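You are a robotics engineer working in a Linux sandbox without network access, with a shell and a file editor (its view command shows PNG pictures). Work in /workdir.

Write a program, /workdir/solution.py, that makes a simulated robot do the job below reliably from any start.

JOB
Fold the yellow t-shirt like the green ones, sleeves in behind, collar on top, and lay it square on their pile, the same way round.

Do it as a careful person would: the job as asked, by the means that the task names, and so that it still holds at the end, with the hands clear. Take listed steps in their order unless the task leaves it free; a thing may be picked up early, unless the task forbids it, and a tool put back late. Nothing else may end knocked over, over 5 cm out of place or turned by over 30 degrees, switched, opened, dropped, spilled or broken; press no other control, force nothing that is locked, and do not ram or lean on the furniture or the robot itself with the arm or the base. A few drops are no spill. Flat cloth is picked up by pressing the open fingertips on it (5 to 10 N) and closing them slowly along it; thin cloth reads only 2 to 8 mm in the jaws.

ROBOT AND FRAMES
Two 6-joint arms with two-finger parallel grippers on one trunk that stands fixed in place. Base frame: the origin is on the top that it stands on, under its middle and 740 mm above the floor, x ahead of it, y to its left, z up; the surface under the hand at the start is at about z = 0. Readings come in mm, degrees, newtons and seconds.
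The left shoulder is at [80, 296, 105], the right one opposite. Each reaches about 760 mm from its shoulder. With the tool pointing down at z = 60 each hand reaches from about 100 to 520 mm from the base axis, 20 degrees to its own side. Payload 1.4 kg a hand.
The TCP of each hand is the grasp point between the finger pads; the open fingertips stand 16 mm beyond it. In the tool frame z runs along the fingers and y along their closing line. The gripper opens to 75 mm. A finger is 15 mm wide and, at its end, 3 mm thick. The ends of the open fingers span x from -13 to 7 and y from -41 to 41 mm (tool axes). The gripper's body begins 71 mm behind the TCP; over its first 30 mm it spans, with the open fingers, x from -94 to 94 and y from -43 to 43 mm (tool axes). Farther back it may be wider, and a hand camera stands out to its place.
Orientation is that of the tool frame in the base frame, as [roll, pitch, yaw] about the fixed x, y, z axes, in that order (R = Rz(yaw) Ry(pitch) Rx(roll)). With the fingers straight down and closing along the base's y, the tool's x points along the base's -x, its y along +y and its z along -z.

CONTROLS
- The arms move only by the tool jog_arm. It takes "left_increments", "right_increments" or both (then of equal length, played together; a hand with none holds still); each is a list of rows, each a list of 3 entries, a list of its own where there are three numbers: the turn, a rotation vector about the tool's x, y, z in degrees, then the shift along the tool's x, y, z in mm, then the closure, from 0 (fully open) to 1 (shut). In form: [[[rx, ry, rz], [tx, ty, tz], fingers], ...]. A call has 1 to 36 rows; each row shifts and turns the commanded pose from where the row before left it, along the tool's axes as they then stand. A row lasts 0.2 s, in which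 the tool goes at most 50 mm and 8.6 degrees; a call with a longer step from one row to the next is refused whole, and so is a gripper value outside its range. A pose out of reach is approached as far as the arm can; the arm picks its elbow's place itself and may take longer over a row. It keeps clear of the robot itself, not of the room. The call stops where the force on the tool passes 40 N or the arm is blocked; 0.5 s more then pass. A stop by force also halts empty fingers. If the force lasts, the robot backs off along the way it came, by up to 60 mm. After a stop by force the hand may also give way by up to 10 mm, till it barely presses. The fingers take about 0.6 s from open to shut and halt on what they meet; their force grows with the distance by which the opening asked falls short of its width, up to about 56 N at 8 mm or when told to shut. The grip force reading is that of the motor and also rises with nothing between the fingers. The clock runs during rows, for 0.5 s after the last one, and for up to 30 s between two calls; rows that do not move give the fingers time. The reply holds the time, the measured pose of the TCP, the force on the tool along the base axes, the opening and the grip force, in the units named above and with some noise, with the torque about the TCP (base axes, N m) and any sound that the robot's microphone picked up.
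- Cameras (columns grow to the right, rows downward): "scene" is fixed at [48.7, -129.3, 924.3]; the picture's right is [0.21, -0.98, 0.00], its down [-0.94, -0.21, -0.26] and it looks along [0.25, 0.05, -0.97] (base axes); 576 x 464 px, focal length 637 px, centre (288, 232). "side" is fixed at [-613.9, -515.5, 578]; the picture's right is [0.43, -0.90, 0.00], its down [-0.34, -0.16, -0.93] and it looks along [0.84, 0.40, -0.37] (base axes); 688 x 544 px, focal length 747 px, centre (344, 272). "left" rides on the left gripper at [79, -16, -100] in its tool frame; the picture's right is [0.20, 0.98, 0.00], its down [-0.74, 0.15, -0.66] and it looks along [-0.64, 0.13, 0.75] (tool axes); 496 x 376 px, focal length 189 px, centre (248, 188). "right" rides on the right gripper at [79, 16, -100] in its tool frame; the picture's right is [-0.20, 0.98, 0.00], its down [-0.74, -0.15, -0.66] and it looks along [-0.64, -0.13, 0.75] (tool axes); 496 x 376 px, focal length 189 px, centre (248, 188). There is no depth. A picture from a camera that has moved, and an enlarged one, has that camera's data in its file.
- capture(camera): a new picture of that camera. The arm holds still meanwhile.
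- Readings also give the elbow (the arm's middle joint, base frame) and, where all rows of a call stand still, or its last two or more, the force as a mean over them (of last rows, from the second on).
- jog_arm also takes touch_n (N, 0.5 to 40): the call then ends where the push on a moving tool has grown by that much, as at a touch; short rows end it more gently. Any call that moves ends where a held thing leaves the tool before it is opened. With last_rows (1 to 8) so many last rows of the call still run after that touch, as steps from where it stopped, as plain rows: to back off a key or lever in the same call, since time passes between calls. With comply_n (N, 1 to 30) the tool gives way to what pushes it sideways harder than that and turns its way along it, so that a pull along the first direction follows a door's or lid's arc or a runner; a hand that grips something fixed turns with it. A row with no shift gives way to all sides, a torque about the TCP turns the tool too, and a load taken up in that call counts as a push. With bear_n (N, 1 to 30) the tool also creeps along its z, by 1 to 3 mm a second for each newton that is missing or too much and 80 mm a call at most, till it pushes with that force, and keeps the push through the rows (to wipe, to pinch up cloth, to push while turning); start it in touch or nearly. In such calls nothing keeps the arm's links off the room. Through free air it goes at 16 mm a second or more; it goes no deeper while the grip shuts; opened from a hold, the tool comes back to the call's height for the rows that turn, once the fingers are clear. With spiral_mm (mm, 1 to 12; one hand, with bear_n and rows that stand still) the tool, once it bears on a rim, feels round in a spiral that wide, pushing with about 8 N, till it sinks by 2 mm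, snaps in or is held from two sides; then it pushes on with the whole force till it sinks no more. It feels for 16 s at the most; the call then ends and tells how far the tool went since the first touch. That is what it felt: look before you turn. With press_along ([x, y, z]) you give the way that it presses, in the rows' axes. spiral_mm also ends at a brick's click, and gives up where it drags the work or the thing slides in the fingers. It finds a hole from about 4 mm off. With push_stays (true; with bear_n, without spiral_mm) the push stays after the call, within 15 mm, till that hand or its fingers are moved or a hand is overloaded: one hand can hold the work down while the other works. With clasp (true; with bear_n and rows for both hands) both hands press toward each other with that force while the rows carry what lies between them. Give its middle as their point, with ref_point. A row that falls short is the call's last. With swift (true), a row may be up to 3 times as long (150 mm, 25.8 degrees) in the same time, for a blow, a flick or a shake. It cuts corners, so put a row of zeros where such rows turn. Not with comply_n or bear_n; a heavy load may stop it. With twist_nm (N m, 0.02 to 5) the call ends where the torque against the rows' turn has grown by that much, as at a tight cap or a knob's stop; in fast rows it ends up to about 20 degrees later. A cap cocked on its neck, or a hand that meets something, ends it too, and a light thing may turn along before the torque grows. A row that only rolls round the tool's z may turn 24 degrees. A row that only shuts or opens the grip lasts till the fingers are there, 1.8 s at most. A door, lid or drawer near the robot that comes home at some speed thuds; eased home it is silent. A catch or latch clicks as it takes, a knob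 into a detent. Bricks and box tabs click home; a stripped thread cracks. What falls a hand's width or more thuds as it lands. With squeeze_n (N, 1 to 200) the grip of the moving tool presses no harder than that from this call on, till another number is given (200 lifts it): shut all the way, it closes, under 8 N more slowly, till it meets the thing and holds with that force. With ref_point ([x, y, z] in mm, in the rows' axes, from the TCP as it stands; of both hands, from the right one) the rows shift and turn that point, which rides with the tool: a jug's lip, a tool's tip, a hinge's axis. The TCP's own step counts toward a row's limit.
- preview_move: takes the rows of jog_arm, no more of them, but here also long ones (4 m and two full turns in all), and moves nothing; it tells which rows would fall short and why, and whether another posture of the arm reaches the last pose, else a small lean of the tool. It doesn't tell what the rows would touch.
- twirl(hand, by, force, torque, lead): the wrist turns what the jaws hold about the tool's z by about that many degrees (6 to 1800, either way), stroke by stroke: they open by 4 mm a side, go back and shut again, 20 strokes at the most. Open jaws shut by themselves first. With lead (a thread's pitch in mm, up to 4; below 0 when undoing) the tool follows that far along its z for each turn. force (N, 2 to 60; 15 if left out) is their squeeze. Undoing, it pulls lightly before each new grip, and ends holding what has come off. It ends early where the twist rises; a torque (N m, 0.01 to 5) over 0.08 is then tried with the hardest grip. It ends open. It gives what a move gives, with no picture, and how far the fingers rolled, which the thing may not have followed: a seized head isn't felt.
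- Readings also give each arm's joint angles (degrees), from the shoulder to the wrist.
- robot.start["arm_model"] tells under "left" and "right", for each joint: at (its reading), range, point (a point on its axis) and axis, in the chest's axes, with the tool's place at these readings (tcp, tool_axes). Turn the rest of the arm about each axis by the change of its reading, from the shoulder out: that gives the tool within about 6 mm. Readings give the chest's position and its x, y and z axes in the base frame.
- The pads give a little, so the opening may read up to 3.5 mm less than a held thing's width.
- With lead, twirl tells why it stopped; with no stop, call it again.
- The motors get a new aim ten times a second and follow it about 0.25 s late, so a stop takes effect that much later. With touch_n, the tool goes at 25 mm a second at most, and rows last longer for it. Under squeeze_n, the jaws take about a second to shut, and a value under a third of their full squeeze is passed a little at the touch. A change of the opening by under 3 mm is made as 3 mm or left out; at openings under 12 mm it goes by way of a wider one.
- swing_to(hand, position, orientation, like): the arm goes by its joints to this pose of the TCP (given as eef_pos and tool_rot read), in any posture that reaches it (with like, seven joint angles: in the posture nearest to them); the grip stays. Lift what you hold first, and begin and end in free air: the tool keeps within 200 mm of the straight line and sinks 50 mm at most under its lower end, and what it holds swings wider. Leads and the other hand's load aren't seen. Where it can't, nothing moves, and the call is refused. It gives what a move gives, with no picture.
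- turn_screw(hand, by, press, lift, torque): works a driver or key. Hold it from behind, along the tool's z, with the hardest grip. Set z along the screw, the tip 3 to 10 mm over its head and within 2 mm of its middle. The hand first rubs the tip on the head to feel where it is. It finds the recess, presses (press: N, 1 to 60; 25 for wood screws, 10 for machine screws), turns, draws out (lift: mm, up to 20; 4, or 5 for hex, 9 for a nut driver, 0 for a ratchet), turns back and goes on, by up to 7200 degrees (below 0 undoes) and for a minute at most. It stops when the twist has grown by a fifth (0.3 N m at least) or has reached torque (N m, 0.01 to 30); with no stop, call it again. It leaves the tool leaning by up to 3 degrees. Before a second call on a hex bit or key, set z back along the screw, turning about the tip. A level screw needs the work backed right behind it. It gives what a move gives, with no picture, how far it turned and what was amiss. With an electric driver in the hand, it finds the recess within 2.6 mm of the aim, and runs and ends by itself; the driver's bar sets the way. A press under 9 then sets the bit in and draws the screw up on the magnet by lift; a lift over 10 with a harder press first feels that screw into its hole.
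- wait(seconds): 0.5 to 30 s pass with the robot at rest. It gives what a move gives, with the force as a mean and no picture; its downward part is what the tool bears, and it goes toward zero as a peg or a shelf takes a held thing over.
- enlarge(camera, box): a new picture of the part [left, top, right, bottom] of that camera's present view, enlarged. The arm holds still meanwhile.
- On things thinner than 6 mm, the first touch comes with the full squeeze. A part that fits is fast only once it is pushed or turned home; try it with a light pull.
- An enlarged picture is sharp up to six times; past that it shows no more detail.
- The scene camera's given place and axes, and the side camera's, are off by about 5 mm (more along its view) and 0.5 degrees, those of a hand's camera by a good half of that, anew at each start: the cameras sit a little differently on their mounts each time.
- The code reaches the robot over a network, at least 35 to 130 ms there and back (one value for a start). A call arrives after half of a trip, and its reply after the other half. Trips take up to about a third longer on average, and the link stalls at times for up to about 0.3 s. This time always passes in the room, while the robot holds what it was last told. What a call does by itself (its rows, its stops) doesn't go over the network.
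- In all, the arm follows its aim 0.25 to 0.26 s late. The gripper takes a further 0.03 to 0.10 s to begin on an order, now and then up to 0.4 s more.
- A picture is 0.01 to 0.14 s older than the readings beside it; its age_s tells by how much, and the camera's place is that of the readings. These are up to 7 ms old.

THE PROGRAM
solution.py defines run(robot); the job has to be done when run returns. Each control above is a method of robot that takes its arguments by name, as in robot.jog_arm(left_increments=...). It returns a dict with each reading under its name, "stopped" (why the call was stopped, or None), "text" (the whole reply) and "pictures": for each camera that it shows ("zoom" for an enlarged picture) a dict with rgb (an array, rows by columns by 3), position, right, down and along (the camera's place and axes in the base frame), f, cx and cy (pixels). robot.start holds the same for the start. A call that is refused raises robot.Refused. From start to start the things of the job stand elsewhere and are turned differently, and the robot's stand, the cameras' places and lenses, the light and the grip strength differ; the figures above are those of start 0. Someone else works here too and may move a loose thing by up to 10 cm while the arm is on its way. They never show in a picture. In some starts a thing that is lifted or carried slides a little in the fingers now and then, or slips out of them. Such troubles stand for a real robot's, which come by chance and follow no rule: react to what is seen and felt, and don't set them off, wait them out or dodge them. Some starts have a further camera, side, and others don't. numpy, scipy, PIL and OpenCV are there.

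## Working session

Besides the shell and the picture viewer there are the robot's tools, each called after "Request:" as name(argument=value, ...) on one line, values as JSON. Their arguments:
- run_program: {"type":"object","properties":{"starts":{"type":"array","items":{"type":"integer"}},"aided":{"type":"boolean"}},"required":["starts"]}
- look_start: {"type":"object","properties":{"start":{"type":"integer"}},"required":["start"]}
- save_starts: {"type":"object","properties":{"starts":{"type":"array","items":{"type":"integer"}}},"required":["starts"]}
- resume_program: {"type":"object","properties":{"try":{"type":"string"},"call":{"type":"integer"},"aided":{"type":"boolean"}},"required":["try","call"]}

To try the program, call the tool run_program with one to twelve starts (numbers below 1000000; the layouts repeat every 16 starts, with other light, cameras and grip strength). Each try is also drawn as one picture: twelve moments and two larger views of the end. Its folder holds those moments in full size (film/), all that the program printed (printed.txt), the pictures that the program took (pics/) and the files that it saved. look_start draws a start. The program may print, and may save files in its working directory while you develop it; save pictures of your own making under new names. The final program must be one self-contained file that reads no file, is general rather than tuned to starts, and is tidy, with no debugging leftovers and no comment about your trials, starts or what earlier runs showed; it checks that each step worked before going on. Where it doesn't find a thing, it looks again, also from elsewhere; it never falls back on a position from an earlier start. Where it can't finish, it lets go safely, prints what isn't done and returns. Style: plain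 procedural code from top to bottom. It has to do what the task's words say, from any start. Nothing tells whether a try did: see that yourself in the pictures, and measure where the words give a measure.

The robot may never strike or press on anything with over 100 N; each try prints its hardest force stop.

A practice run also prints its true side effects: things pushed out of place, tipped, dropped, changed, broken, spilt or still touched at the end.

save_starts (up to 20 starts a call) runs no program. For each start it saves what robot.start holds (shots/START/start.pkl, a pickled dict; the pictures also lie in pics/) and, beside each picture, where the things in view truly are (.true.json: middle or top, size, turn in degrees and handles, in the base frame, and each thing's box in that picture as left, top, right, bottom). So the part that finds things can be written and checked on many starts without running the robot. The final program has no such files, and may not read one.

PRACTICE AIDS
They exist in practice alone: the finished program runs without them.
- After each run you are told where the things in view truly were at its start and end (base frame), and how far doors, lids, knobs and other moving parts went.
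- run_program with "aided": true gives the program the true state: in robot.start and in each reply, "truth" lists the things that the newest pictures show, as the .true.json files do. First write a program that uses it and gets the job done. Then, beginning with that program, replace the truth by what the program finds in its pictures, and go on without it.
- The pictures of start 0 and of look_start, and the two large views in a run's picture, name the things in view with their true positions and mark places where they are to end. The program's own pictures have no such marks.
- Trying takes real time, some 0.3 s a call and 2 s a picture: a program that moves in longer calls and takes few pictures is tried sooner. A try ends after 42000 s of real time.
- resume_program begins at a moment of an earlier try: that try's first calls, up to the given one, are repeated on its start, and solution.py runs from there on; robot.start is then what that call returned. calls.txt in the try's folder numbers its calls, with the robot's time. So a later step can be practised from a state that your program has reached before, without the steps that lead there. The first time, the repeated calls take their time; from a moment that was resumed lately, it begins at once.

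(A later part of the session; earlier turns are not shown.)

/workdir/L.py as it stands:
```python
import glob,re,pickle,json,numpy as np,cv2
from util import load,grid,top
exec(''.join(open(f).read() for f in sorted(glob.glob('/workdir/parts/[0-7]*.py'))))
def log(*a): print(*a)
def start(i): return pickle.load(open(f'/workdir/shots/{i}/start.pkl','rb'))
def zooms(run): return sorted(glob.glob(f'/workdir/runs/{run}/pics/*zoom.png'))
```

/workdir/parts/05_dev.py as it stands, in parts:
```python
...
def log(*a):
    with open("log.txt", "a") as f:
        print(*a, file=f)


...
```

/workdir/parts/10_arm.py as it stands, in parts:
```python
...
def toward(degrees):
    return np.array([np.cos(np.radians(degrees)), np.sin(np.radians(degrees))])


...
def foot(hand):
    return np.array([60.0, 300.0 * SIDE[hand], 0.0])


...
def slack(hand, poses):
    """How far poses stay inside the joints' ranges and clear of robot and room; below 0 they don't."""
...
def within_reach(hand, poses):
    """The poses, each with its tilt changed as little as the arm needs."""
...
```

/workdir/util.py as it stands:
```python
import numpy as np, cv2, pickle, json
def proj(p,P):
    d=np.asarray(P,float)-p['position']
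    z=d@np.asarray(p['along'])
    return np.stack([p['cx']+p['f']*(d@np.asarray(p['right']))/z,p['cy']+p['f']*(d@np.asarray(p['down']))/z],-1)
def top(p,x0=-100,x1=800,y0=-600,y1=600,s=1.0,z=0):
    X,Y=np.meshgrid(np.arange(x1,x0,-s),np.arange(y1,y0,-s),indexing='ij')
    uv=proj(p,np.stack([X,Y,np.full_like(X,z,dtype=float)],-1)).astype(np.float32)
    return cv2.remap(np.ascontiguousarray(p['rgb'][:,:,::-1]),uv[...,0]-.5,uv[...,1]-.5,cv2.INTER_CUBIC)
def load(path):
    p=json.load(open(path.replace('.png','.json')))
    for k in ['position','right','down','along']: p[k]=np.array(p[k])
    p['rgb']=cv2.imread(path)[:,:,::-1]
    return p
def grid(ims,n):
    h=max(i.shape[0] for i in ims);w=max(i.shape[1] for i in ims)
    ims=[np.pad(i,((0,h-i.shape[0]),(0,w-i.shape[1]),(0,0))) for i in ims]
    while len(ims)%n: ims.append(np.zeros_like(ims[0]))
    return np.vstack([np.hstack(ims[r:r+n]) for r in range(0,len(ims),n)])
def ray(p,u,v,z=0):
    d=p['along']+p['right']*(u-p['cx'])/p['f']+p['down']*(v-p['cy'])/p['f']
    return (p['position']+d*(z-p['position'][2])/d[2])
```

View /workdir/v/a.png

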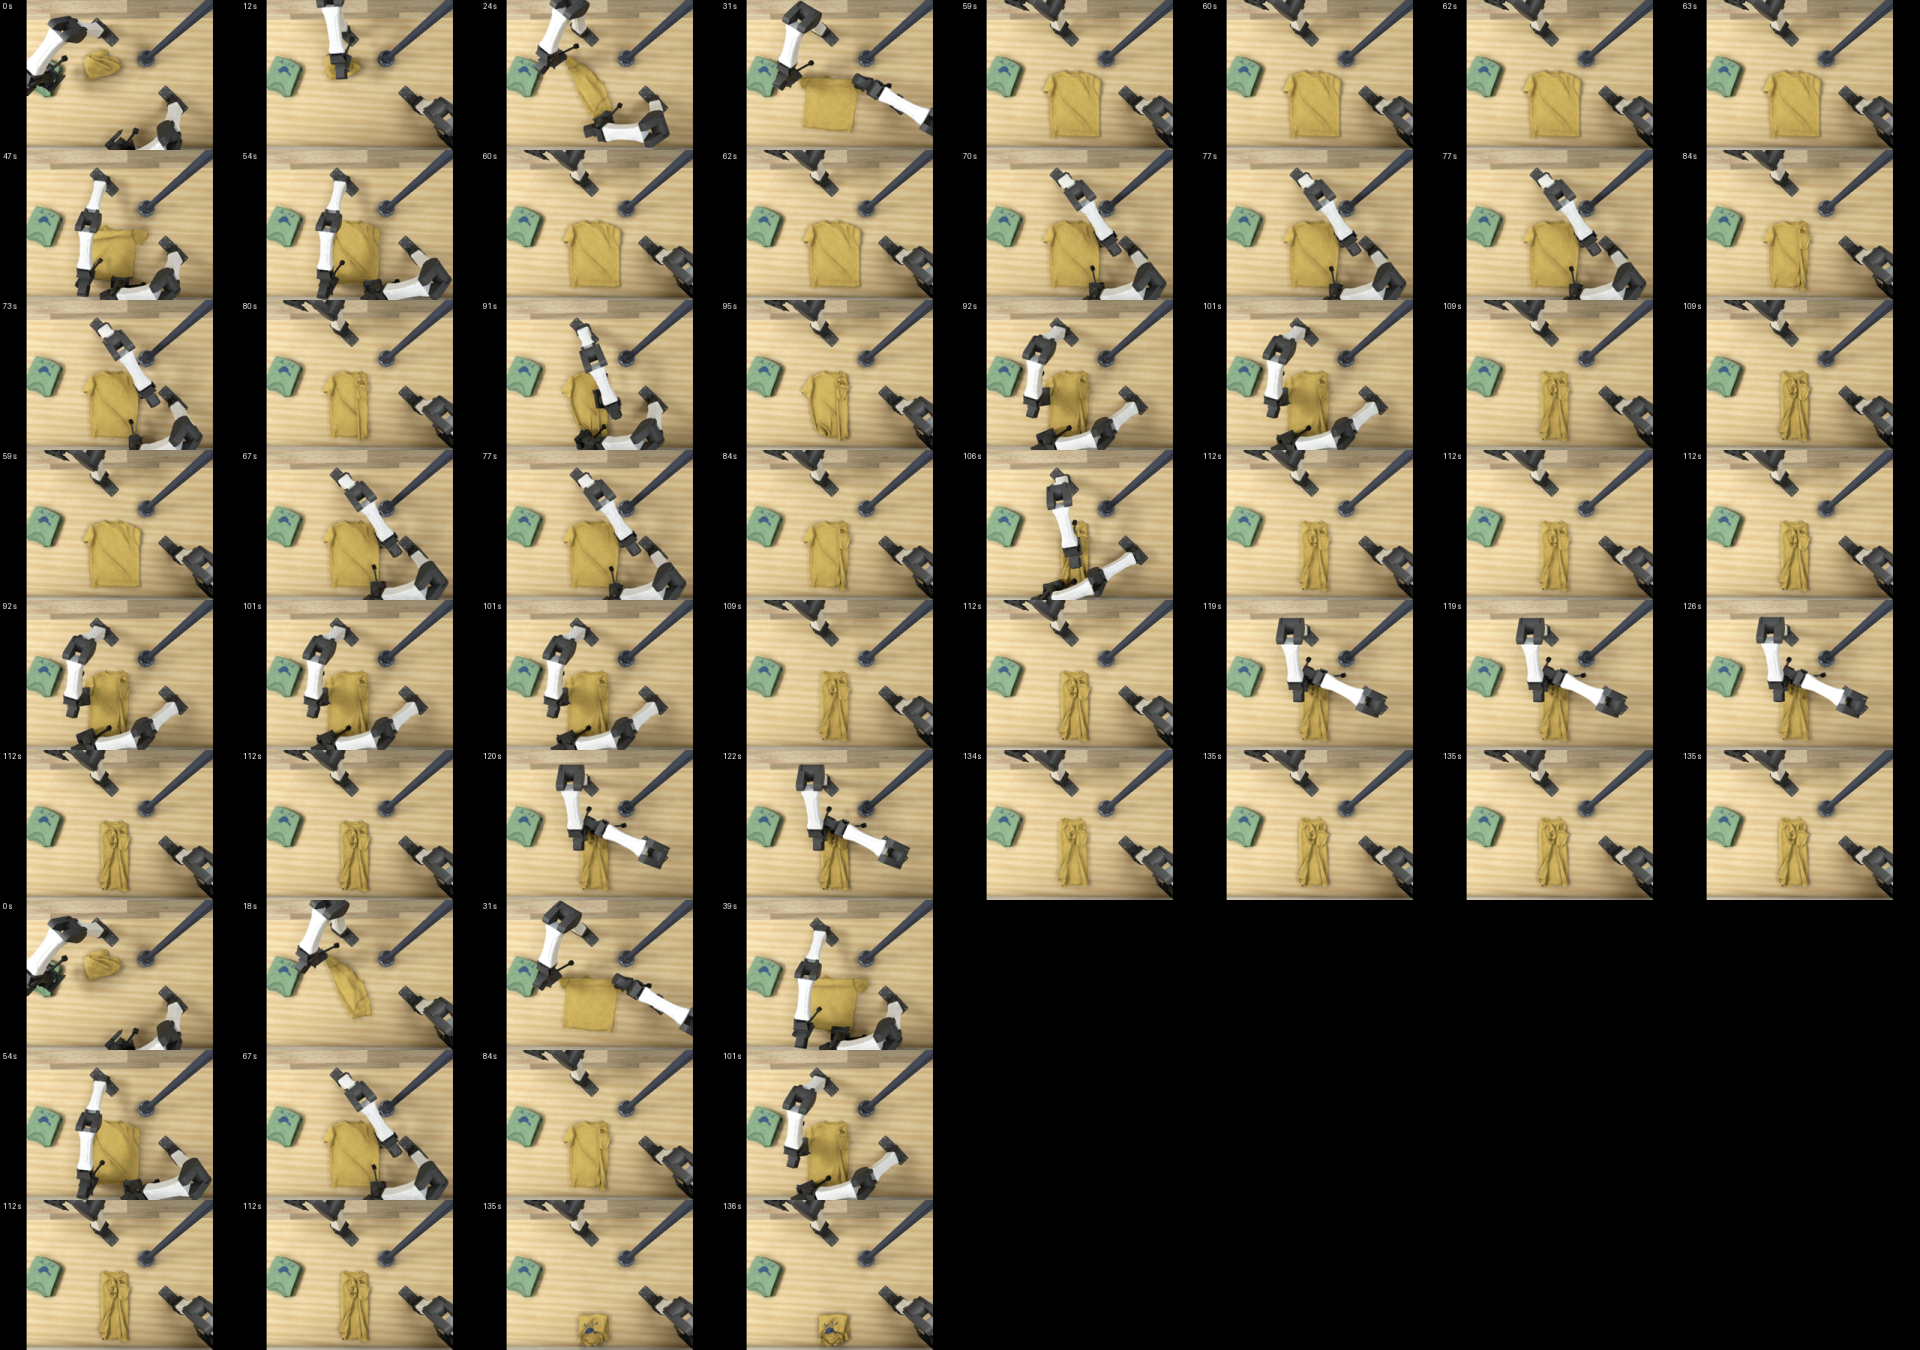

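```bash
cd /workdir && tail -32 runs/015_start9/solution.py | cut -c1-200; ls runs/015_start9/pics | tail; python - <<'E'
import cv2,numpy as np,glob
fs=sorted(glob.glob('/workdir/runs/015_start9/pics/*zoom.png'))[-2:]
ims=[cv2.imread(f) for f in fs]
cv2.imwrite('/workdir/v/a.png',np.hstack([cv2.resize(i,(500,int(500*ims[0].shape[0]/ims[0].shape[1]))) for i in ims]))
E
```

```text
def look(robot,xy=None,half=310):
    xy=tn(205,260) if xy is None else xy
    if 'scene' not in room: room['scene']=robot.capture(camera='scene')['pictures']['scene']
    p=room['scene']; u,z=project(p,[*xy,0]); r=half*p['f']/z
    r=robot.enlarge(camera='scene',box=[int(max(0,u[0]-r)),int(max(0,u[1]-r)),int(min(576,u[0]+r)),int(min(464,u[1]+r))])
    return shirt_in(r['pictures']['zoom'])
def begin(robot):
    last.update(robot.wait(seconds=0.5))
    for h in SIDE: anchor(robot,h)
    return variant(robot)
def run(robot):
    v=begin(robot)
    shirt=look(robot); body=body_frame(shirt,-N); log(body)
    hem,axis=body['hem'],body['axis']; c=left_of(axis); L=body['length']
    e=edges_along(shirt['points'],hem,axis,[L-35])[0]
    wishes={}
    for hand,u in (('left',e[0]+16),('right',e[1]-16)):
        v0=edges_along(shirt['points'],hem,-c,[-u])[0,1]
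        xy=hem+axis*(v0-18)+c*u
        wishes[hand]=(xy,heading(axis),90,xy-axis*340)
    grips=grips_for(wishes); log(np.round(list(grips.values())).tolist())
    taken=pinch(robot,grips,shirt)
    if not taken: return
    back=0; line=L-214
    routes={}
    for h in grips:
        v=(taken[h]-hem)@axis; end=taken[h]+axis*(2*(line-v)+back)
        st=changed(grips[h],xy=taken[h]+axis*back,z=4,closure=1.0)
        routes[h]=[changed(grips[h],z=8,closure=1.0)]+arc(h,st,end,24.0,0.36)
    move(robot,leaned_apart(routes),speed=170); show('half')
    let_go(robot,grips,away={h:-axis*12 for h in grips},gap=20)
    shirt=look(robot,tn(205,350),180); truth(robot)
069_zoom.json
069_zoom.png
072_left.json
072_left.png
073_right.json
073_right.png
080_zoom.json
080_zoom.png
081_scene.json
081_scene.png
```

View /workdir/v/a.png

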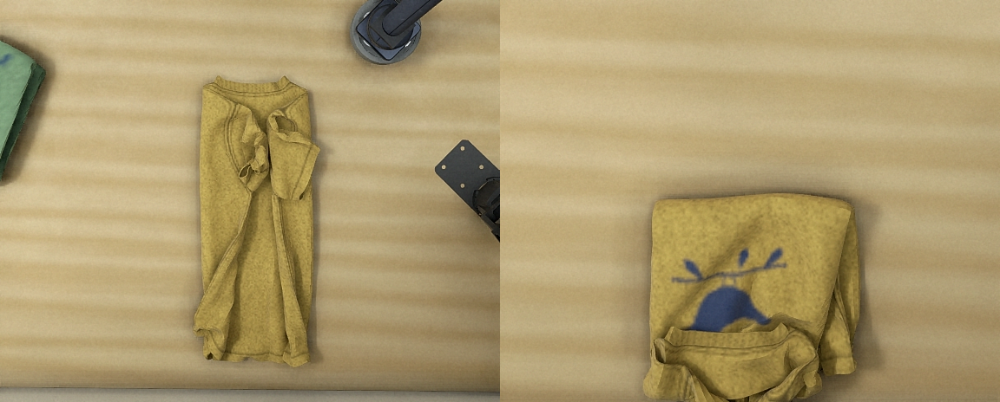

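```bash
cd /workdir && for k in 0 1 2 3 4 5 6 7 8 9 10 11; do echo $k $(grep -c placed runs/016_start$k/log.txt) $(tail -2 runs/016_start$k/log.txt | cut -c1-130); done; python - <<'E'
import cv2,numpy as np,glob
from util import grid
ims=[]
for k in range(12):
    d=f'/workdir/runs/016_start{k}'
    if 'placed' not in open(d+'/log.txt').read(): continue
    for f in sorted(glob.glob(d+'/pics/*_right.png'))[-1:]+sorted(glob.glob(d+'/pics/*_zoom.png'))[-3:]:
        im=cv2.resize(cv2.imread(f),(400,330)); cv2.putText(im,str(k)+f[-14:],(3,16),0,0.6,(0,0,255),2); ims.append(im)
cv2.imwrite('v/a.png',grid(ims,4))
E
```

```text
0 1 placed 137.2 r [ 376. -434. 59.] e[-1. 7. -5.] fz 1.5 gap 3.5/44.7 truth [[[432,-285,36],[511,-360,45],[546,-394,43],[500,-268,20]],[510,-366,61],0.24,104]
1 1 placed 173.5 r [ 444. -587. 67.] e[-2. 5. 3.] fz -5.5 gap 2.5/50.2 truth [[[314,-446,2],[416,-443,43],[429,-462,47],[292,-446,48]],[360,-368,18],0.24,92]
2 1 placed 141.1 r [ 418. -415. 58.] e[-4. 2. -6.] fz 2.1 gap 1.8/47.4 truth [[[530,-271,52],[524,-371,43],[629,-292,52],[562,-198,11]],[551,-302,47],0.24,119]
3 1 placed 145.3 r [ 365. -447. 57.] e[ 2. 9. -7.] fz 3.1 gap 3.8/53.0 truth [[[473,-356,67],[528,-384,44],[590,-432,38],[425,-335,45]],[522,-415,75],0.23,101]
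4 0 pinch 76.7 l [366. 263. 7.] e[-0. 7. 17.] fz 10.4 gap 0.0/28.9 r [106. 42. 7.] e[-5. 9. 19.] fz 11.2 gap 0.0/42.9 UNFINISHED empty
5 1 placed 139.5 r [ 380. -343. 60.] e[-4. 5. -4.] fz 1.8 gap 2.0/59.6 truth [[[567,-277,48],[589,-352,43],[616,-343,26],[521,-193,3]],[513,-344,48],0.26,113]
6 0 pinch 128.1 l [407. 220. 4.] e[ 1. -1. 19.] fz 12.7 gap 0.0/41.0 UNFINISHED empty
7 1 placed 166.2 r [ 463. -557. 68.] e[-0. 6. 4.] fz -4.7 gap 2.8/57.3 truth [[[305,-309,2],[455,-347,49],[450,-418,57],[385,-351,47]],[478,-339,42],0.33,100]
8 0 truth [[[95,196,4],[141,52,1],[310,-185,1],[142,142,18]],[105,-41,2],0.43,53] UNFINISHED not open
9 0 pinch 73.0 r [131. 92. 7.] e[-4. 7. 21.] fz 12.0 gap 0.0/43.3 UNFINISHED empty
10 1 placed 145.9 r [ 530. -513. 69.] e[1. 2. 5.] fz -4.5 gap 3.1/47.3 truth [[[370,-233,2],[530,-347,43],[518,-337,53],[377,-296,33]],[497,-268,37],0.34,77]
11 0 pinch 115.3 r [256. -35. 53.] e[-1. -1. -5.] fz 1.1 gap 0.0/41.4 UNFINISHED fold grip
```

View /workdir/v/a.png

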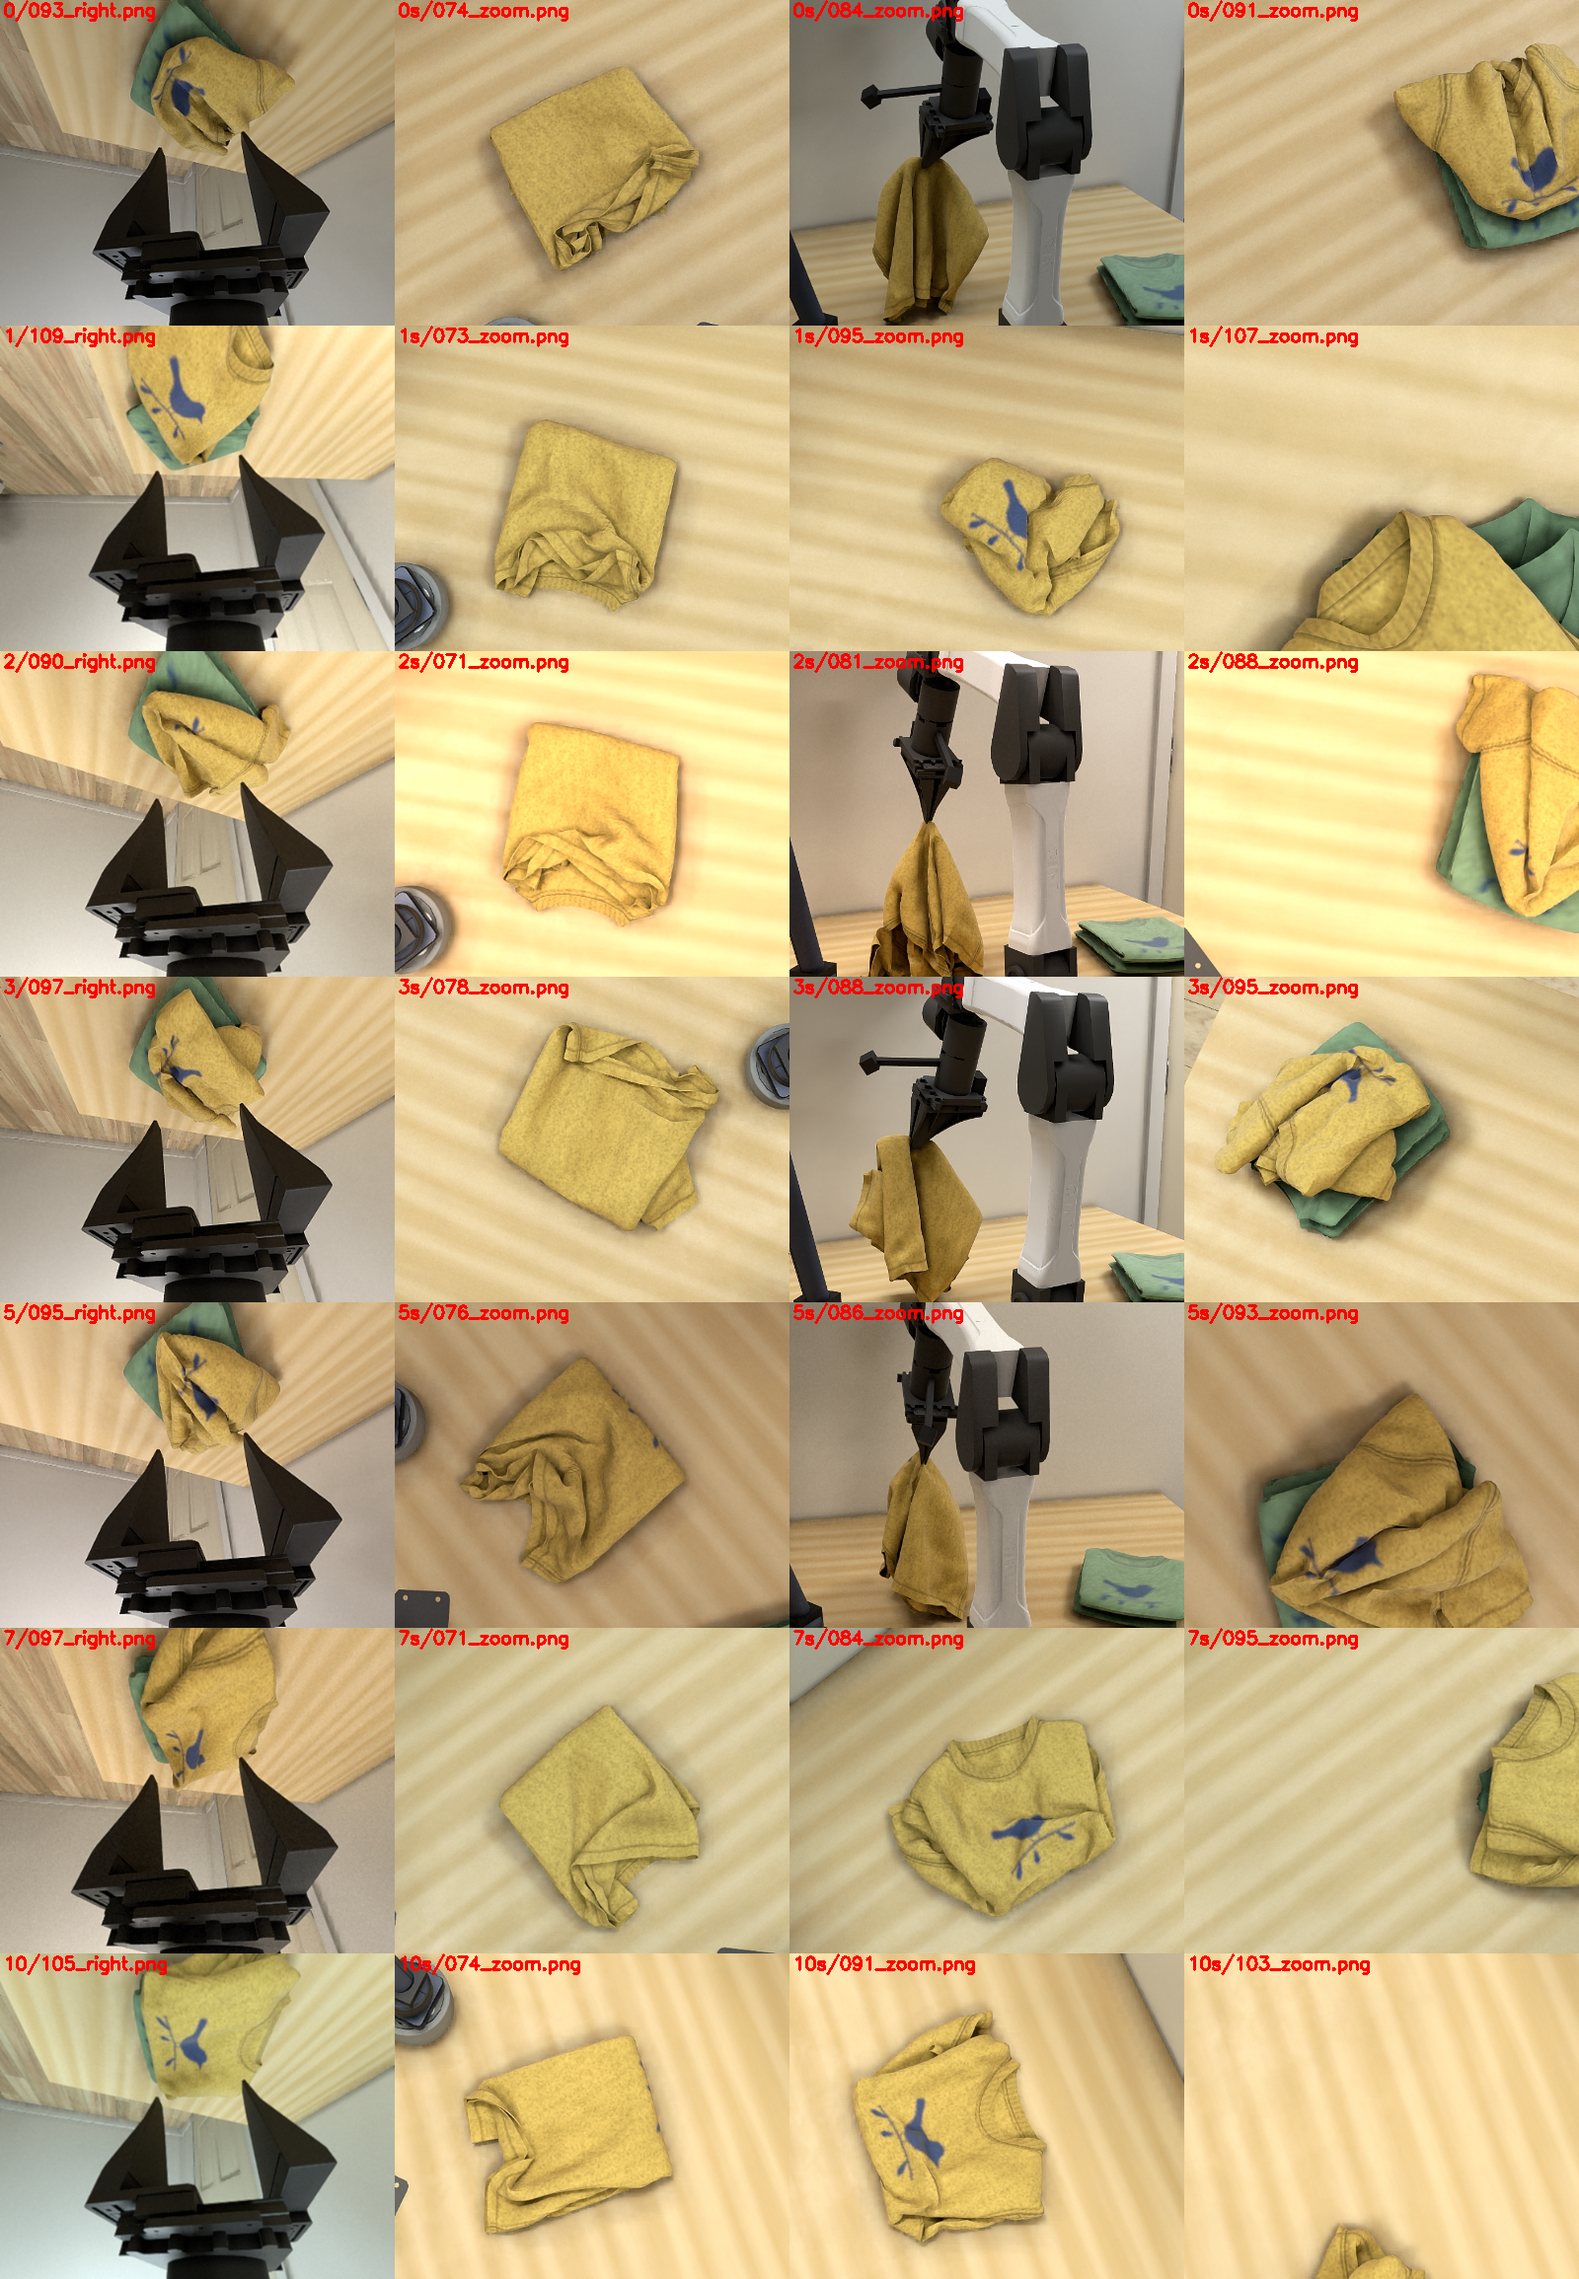

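```bash
cd /workdir && cat parts_018/70_stack.py | sed -n 40,130p | cut -c1-200; for k in 16 17 18 19 20 21 22 23 24 25 26 27; do echo == $k; grep -E "TURN|turned|laid|STOP|FINAL|BOX" runs/018_start$k/log.txt | tail -5 | cut -c1-210; done
```

```text
def find_pile(robot):
    """The pile, with the pose from which it was seen from above."""
    for guess in (spot(590.0, 60.0), spot(600.0, -130.0), spot(600.0, 250.0), spot(400.0, 100.0)):
        for _ in range(3):
            pose = view_of(guess)
            pile = pile_in(look_from(robot, pose), measured("right")[:3])
            if pile is None:
                break
            log("PILE", last["time"], pose.round(), pile["x"].round(1), round(pile["whole"], 2), round(pile["misfit"], 1))  # DEV
            if pile["whole"] > 0.85 and pile["misfit"] < 6.0 and np.linalg.norm(pile["middle"] - guess) < 70.0:
                return {**pile, "view": pose}
            guess = pile["middle"]
    raise Unfinished("the pile of green t-shirts can't be seen")


def tow_line(middle, axis, pile, grip):
    """Where the drawn corner has to go for the shirt to trail square onto the pile: places, directions, steering angles.

    grip tells how far that corner is held behind the shirt's middle and to the right of it."""
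    first, final = (unit(-grip[0] * way - grip[1] * left_of(way)) for way in (axis, pile["axis"]))
    behind = TRAIL - np.linalg.norm(grip)
    a, b = middle - behind * first, pile["middle"] - behind * final
    curve = interpolate.CubicHermiteSpline([0.0, 1.0], [a, b], np.linalg.norm(b - a) * np.array([first, final]))
    s = np.linspace(0.0, 1.0, 17)
    way, bend = curve(s, 1), curve(s, 2)
    speed = np.linalg.norm(way, axis=1)
    steering = np.degrees(np.arctan(TRAIL * (way[:, 0] * bend[:, 1] - way[:, 1] * bend[:, 0]) / speed ** 3))
    return curve(s) + TRAIL * way / speed[:, None], way / speed[:, None], steering


def turning_routes(held, box, middle, axis, grip):
    """Routes that hang the folded shirt by its crease, and routes that then lay it face up with this middle and axis."""
    length, apart = grip[0] + 0.5 * box["size"][0], np.linalg.norm(held["left"][:2] - held["right"][:2])
    turn = wrap(heading(axis) - heading(-box["axis"]))
    hang, lay = {}, {}
    for hand, hold in held.items():
        end = middle - grip[0] * axis + (apart * (hand == "left") - grip[1]) * left_of(axis)
        hang[hand] = [carried(hand, hold, hold[:2] + back * box["axis"], z, upright)
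                      for back, z, upright in ((0.0, 22.0, 0.0), (50.0, 140.0, 0.6), (70.0, length + 40.0, 1.0))]
        hang[hand].append(carried(hand, hold, end + (length + 15.0) * axis, length + 45.0, turn=turn))
        lowest = 26.0 if hand == "left" else 36.0
        lay[hand] = [tipped(hand, carried(hand, hold, end + share * (length + 10.0) * axis, lowest + share * (length + 20.0 - lowest), turn=turn), -axis, tip)
                     for share, tip in ((1.0, 0.0), (0.5, 10.0), (0.2, 16.0), (0.0, 20.0))]
    return leaned_apart(hang), leaned_apart(lay)


def best_turning(held, box, pile, grip):
    """Where to lay the shirt face up so that it is best in line with the pile: middle, axis and the routes."""
    ranked = []
    for along, out, turn in np.stack(np.meshgrid(np.arange(180.0, 511.0, 30.0), np.arange(170.0, 391.0, 20.0), np.arange(-32.0, 33.0, 8.0)), -1).reshape(-1, 3):
        middle, axis = spot(along, out), toward(heading(OUT) + turn)
        corners = corners_of(middle, axis)
        apart = np.abs((corners - pile["middle"]) @ np.array([pile["axis"], left_of(pile["axis"])]).T) - 0.5 * FOLDED
        if (corners @ OUT).max() < room["wall"][1] - 45.0 and (apart.max(1) > [60.0, 30.0, 0.0, 50.0]).all():
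            steering = np.abs(tow_line(middle, axis, pile, grip)[2])
            ranked.append((steering.max() + steering[10:].mean() + 0.15 * abs(turn) + 0.03 * np.linalg.norm(middle - spot(MIDDLE + 60.0, 280.0)), middle, axis))
    for _, middle, axis in sorted(ranked, key=lambda r: r[0]):
        turn = wrap(heading(axis) - heading(-box["axis"]))
        ends = {h: within_reach(h, [carried(h, held[h], middle + k * axis + 70.0 * s * left_of(axis), z, turn=turn)
                                    for k, z in ((-100.0, 20.0), (135.0, 265.0))]) for h, s in SIDE.items()}
        if min(slack(h, ends[h]).min() for h in SIDE) < 0.0 or arms_apart(ends["left"], ends["right"]).min() < -60.0:
            continue
        routes = turning_routes(held, box, middle, axis, grip)
        poses = {h: np.array(routes[0][h][2:] + routes[1][h]) for h in SIDE}
        if min(slack(h, poses[h]).min() for h in SIDE) >= 0.0 and arms_apart(poses["left"], poses["right"]).min() >= ELBOW_ROOM - 6.0:
            log("TURN", (middle @ np.array([ALONG, OUT]).T).round(), round(heading(axis)), tow_line(middle, axis, pile, grip)[2][::4].round(), [poses[h][k].round() for k in (1, -1) for h in SIDE])  # 
            return middle, axis, routes
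    return spot(MIDDLE, 280.0), OUT, turning_routes(held, box, spot(MIDDLE, 280.0), OUT, grip)


def towing_route(hold, turned, middle, axis, pile, grip):
    """Waypoints that draw the held corner up over the pile's edge and down at its place."""
    places, ways, _ = tow_line(middle, axis, pile, grip)
    gone = np.concatenate([[0.0], np.cumsum(np.linalg.norm(np.diff(places, axis=0), axis=1))])
    heights = PILE_TOP + np.minimum(np.minimum(5.0 + 1.2 * gone, 52.0), 14.0 + 0.35 * (gone[-1] - gone))
    route = []
    for xy, z, way, share in zip(places[1:], heights[1:], ways[1:], gone[1:] / gone[-1]):
        turn = wrap(heading(way) - heading(ways[0]))
        route.append(tipped("right", carried("right", hold, xy, z, turn=turn + turned + 30.0 * share), way, 25.0))
    return np.array([changed(pose, spin=np.clip(pose[5], -105.0, 105.0)) for pose in route])


def tow(robot, route, pile, grip):
    """Draws the shirt along a route; its end is set right by where the hand's camera finds the pile's corner."""
    frame = np.array([pile["axis"], left_of(pile["axis"])])
    to_go = np.linalg.norm(route[:, :2] - route[-1, :2], axis=1)
    pause = np.argmax(to_go < 75.0) + 1
    if not carry(robot, {"right": route[:pause]}, 120.0):
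        return False
    for least in (0.0, 7.0):
== 16
BOX 151.8 [277. -25.] -141 [283. 174.] 0.94 14
TURN [510. 330.] 46 [-11. -10.  -9.  -9.  -8.] [array([670.,  24., 320.,  78.,  -3.,  21.,   1.]), array([763., -67., 320., 103.,   9.,  79.,   1.]), array([ 467., -183.,   26.,   47.,   21.,   -4.,    1.]), ar
STOP stopped in row 5 (right hand): the held thing left the tool; the commanded pose is now the measured one [] [([267.0, 38.0, 123.0], [0.2, 0.4, 0.5]), ([362.0, -46.0, 123.0], [-0.6, -0.5, 0.5])]
== 17
BOX 133.3 [246. -31.] -138 [256. 172.] 0.99 9
TURN [270. 270.] 62 [3. 2. 2. 1. 0.] [array([394., 160., 293.,  36.,  -1.,   7.,   1.]), array([508.,  98., 293.,  61.,  14.,  70.,   1.]), array([269., -71.,  26.,  15.,  33., -32.,   1.]), array([ 383., -133.
  turned 157.9 l [265,-71,27,15,31,-31] e[-4,1,1] gap 2.1 r [377,-130,33,-1,37,64] e[-6,3,-3] gap 2.1
BOX 174.9 [ 393. -455.] 58 [250. 206.] 0.92 14
FINAL [16. 28.] -8
== 18
STOP stopped in row 3 (left hand): the force on the tool passed its limit at 40 N (the readings are from after the stop); the commanded pose is now the measured one [] [([321.0, 94.0, 14.0], [-0.3, 0.8, 2.1]), 
TURN [510. 350.] 46 [ 40.  17. -10. -36. -50.] [array([668.,  34., 292.,  74.,  -5.,  28.,   1.]), array([744., -40., 292.,  96.,  14.,  64.,   1.]), array([ 485., -153.,   26.,   45.,   22.,    6.,    1.]), ar
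  turned 168.9 l [485,-157,43,46,20,7] e[-1,-4,17] gap 4.6 r [568,-223,50,28,43,57] e[6,4,14] gap 3.1
BOX 185.3 [ 470. -415.] 54 [192. 215.] 0.69 10
FINAL [-70. -19.] 24
== 19
BOX 128.5 [236. -51.] -136 [239. 163.] 1.0 11
== 20
== 21
BOX 113.4 [242. -34.] -137 [234. 144.] 0.95 8
TURN [180. 370.] 46 [ 62.  28.  -2. -48. -61.] [array([451., 261., 271.,  46., -12.,  37.,   1.]), array([502., 211., 271.,  70.,  20.,  95.,   1.]), array([282.,  89.,  26.,  40.,  19.,   1.,   1.]), array([33
  turned 132.7 l [276,87,30,39,18,2] e[-6,-2,4] gap 6.5 r [321,38,25,26,36,114] e[-12,-1,-11] gap 2.9
BOX 158.7 [ 408. -303.] 11 [153. 219.] 0.86 9
FINAL [-61.  43.] -5
== 22
== 23
STOP stopped in row 6 (right hand): the held thing left the tool; the commanded pose is now the measured one [] [([97.0, 96.0, 10.0], [0.6, 0.2, 1.8])]
STOP stopped in row 5 (left hand): the held thing left the tool; the commanded pose is now the measured one [] [([316.0, 86.0, 5.0], [-0.4, -0.6, 3.0])]
STOP stopped in row 5 (right hand): the held thing left the tool; the commanded pose is now the measured one [] [([95.0, 64.0, 14.0], [0.4, -0.6, 2.8])]
== 24
BOX 145.6 [254. -39.] -138 [234. 176.] 0.99 8
TURN [480. 350.] 38 [-3. -2. -1.  0.  1.] [array([653.,  46., 271.,  66.,  -5.,  31.,   1.]), array([731., -55., 271.,  81.,  10.,  72.,   1.]), array([ 462., -101.,   26.,   32.,   16.,    9.,    1.]), array([
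  turned 165.4 l [461,-107,37,34,14,9] e[-1,-5,11] gap 1.7 r [550,-198,57,18,35,72] e[11,4,21] gap 2.3
BOX 181.8 [ 374. -432.] 18 [215. 234.] 0.89 16
FINAL [-137.  -14.] -19
== 25
STOP stopped in row 10 (right hand): the held thing left the tool; the commanded pose is now the measured one [] [([287.0, -7.0, 447.0], [0.0, -0.2, -0.1])]
STOP stopped in row 5 (right hand): the held thing left the tool; the commanded pose is now the measured one [] [([261.0, -207.0, 6.0], [-0.4, 0.7, 3.5])]
STOP stopped in row 6 (left hand): the held thing left the tool; the commanded pose is now the measured one [] [([351.0, 137.0, 4.0], [1.1, 0.8, 1.9])]
STOP None ["row 2 (row 2: the arm would meet the robot's body; short by 6.0 mm and 0.0 degrees)"] [([99.0, 106.0, 14.0], [0.6, 1.1, 5.5])]
== 26
BOX 120.5 [278. -32.] -141 [292. 187.] 0.92 20
TURN [270. 290.] 70 [-1. -1. -2. -2. -3.] [array([423., 180., 329.,  41.,  -1.,   2.,   1.]), array([537., 137., 329.,  75.,  18.,  81.,   1.]), array([ 319., -100.,   26.,   21.,   39.,  -36.,    1.]), array([
  turned 141.6 l [316,-101,26,21,37,-35] e[-3,-1,0] gap 1.6 r [443,-141,45,3,41,64] e[11,2,9] gap 1.7
BOX 157.4 [ 400. -347.] 87 [313. 204.] 0.84 24
FINAL [15. 90.] 22
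== 27
STOP stopped in row 6 (left hand): the held thing left the tool; the commanded pose is now the measured one [] [([339.0, 107.0, 4.0], [0.0, -0.3, 3.1]), ([426.0, -126.0, 2.0], [-0.5, 0.5, 1.4])]
```

```bash
cd /workdir && grep -h -E "corner|FINAL" runs/019_start*/log.txt | paste - - ; cat b.sh; grep -n "" runs/019_start32/calls.txt | awk '{print $1,$2,$4}' | sed -n 20,95p | tr '\n' ';'; python - <<'E'
from L import *
for z in (66,80,100,120,150,290):
    out=[]
    for spin in (-90,-60,-30,0,30,60,90):
        best=0
        for r in range(600,800,5):
            p=within_reach('left',[*(foot('left')[:2]+r*toward(-70)),z,30,0,spin,1])
            if slack('left',p)[0]>=0: best=(r,int(p[0,3]))
        out.append(best)
    print(z,out)
E
```

```text
  corner [-16.   6.]	FINAL [ 1. 15.] -7 [232. 226.]
  corner [8. 3.]	FINAL [20. 41.] -7 [257. 246.]
  corner [-13.  -1.]	FINAL [-8. 15.] -8 [237. 220.]
  corner [ 3. 10.]	FINAL [ 3. 25.] -5 [227. 247.]
  corner [ -8. -14.]	FINAL [-11.  14.] 7 [254. 253.]
  corner [-3. 15.]	FINAL [3. 7.] -1 [230. 224.]
  corner [-16. -12.]	FINAL [-7. 28.] 2 [239. 196.]
  corner [1. 1.]	FINAL [-11.  11.] 4 [246. 227.]
  corner [-1.  6.]	FINAL [ 4. 10.] 0 [228. 227.]
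cat parts/*.py > solution.py
20:20 44.4 jog_arm;21:21 47.6 jog_arm;22:22 49.0 jog_arm;23:23 52.6 jog_arm;24:24 52.7 capture;25:25 56.3 jog_arm;26:26 57.5 jog_arm;27:27 57.6 capture;28:28 57.8 capture;29:29 59.6 jog_arm;30:30 59.6 capture;31:31 61.8 jog_arm;32:32 63.9 jog_arm;33:33 63.9 capture;34:34 65.1 jog_arm;35:35 65.2 capture;36:36 66.2 jog_arm;37:37 72.6 jog_arm;38:38 75.6 jog_arm;39:39 75.7 capture;40:40 79.4 jog_arm;41:41 81.1 jog_arm;42:42 81.2 capture;43:43 81.3 capture;44:44 83.1 jog_arm;45:45 83.1 capture;46:46 83.2 capture;47:47 85.4 jog_arm;48:48 88.0 jog_arm;49:49 88.1 capture;50:50 89.5 jog_arm;51:51 89.6 capture;52:52 90.5 jog_arm;53:53 91.9 jog_arm;54:54 94.9 jog_arm;55:55 95.0 capture;56:56 99.1 jog_arm;57:57 100.3 jog_arm;58:58 100.4 capture;59:59 100.5 capture;60:60 102.8 jog_arm;61:61 102.8 capture;62:62 102.9 capture;63:63 105.2 jog_arm;64:64 105.3 capture;65:65 107.5 jog_arm;66:66 108.0 preview_move;67:67 111.6 jog_arm;68:68 111.7 capture;69:69 113.0 jog_arm;70:70 113.1 capture;71:71 114.0 jog_arm;72:72 120.0 jog_arm;73:73 123.4 jog_arm;74:74 123.5 capture;75:75 126.8 jog_arm;76:76 126.9 capture;77:77 130.5 jog_arm;78:78 131.7 jog_arm;79:79 131.7 capture;80:80 131.8 capture;81:81 134.0 jog_arm;82:82 134.4 preview_move;83:83 139.0 jog_arm;84:84 141.6 jog_arm;85:85 143.4 jog_arm;86:86 147.4 jog_arm;87:87 147.5 capture;88:88 148.7 jog_arm;89:89 148.8 capture;90:90 150.4 jog_arm;91:91 151.4 jog_arm;92:92 151.5 capture;93:93 152.9 jog_arm;94:94 153.9 jog_arm;95:95 155.9 jog_arm;66 [(760, 81), (765, 90), (740, 75), (715, 66), (725, 69), (750, 78), (760, 81)]
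80 [(765, 84), (765, 87), (755, 81), (735, 72), (745, 75), (760, 81), (765, 84)]
100 [(770, 84), (770, 87), (770, 90), (755, 81), (760, 84), (770, 87), (770, 84)]
120 [(775, 90), (775, 90), (775, 93), (775, 93), (775, 93), (775, 90), (775, 90)]
150 [(780, 90), (780, 93), (780, 93), (785, 102), (780, 93), (780, 93), (780, 90)]
290 [(760, 102), (760, 105), (760, 105), (765, 111), (760, 105), (760, 105), (760, 102)]
```

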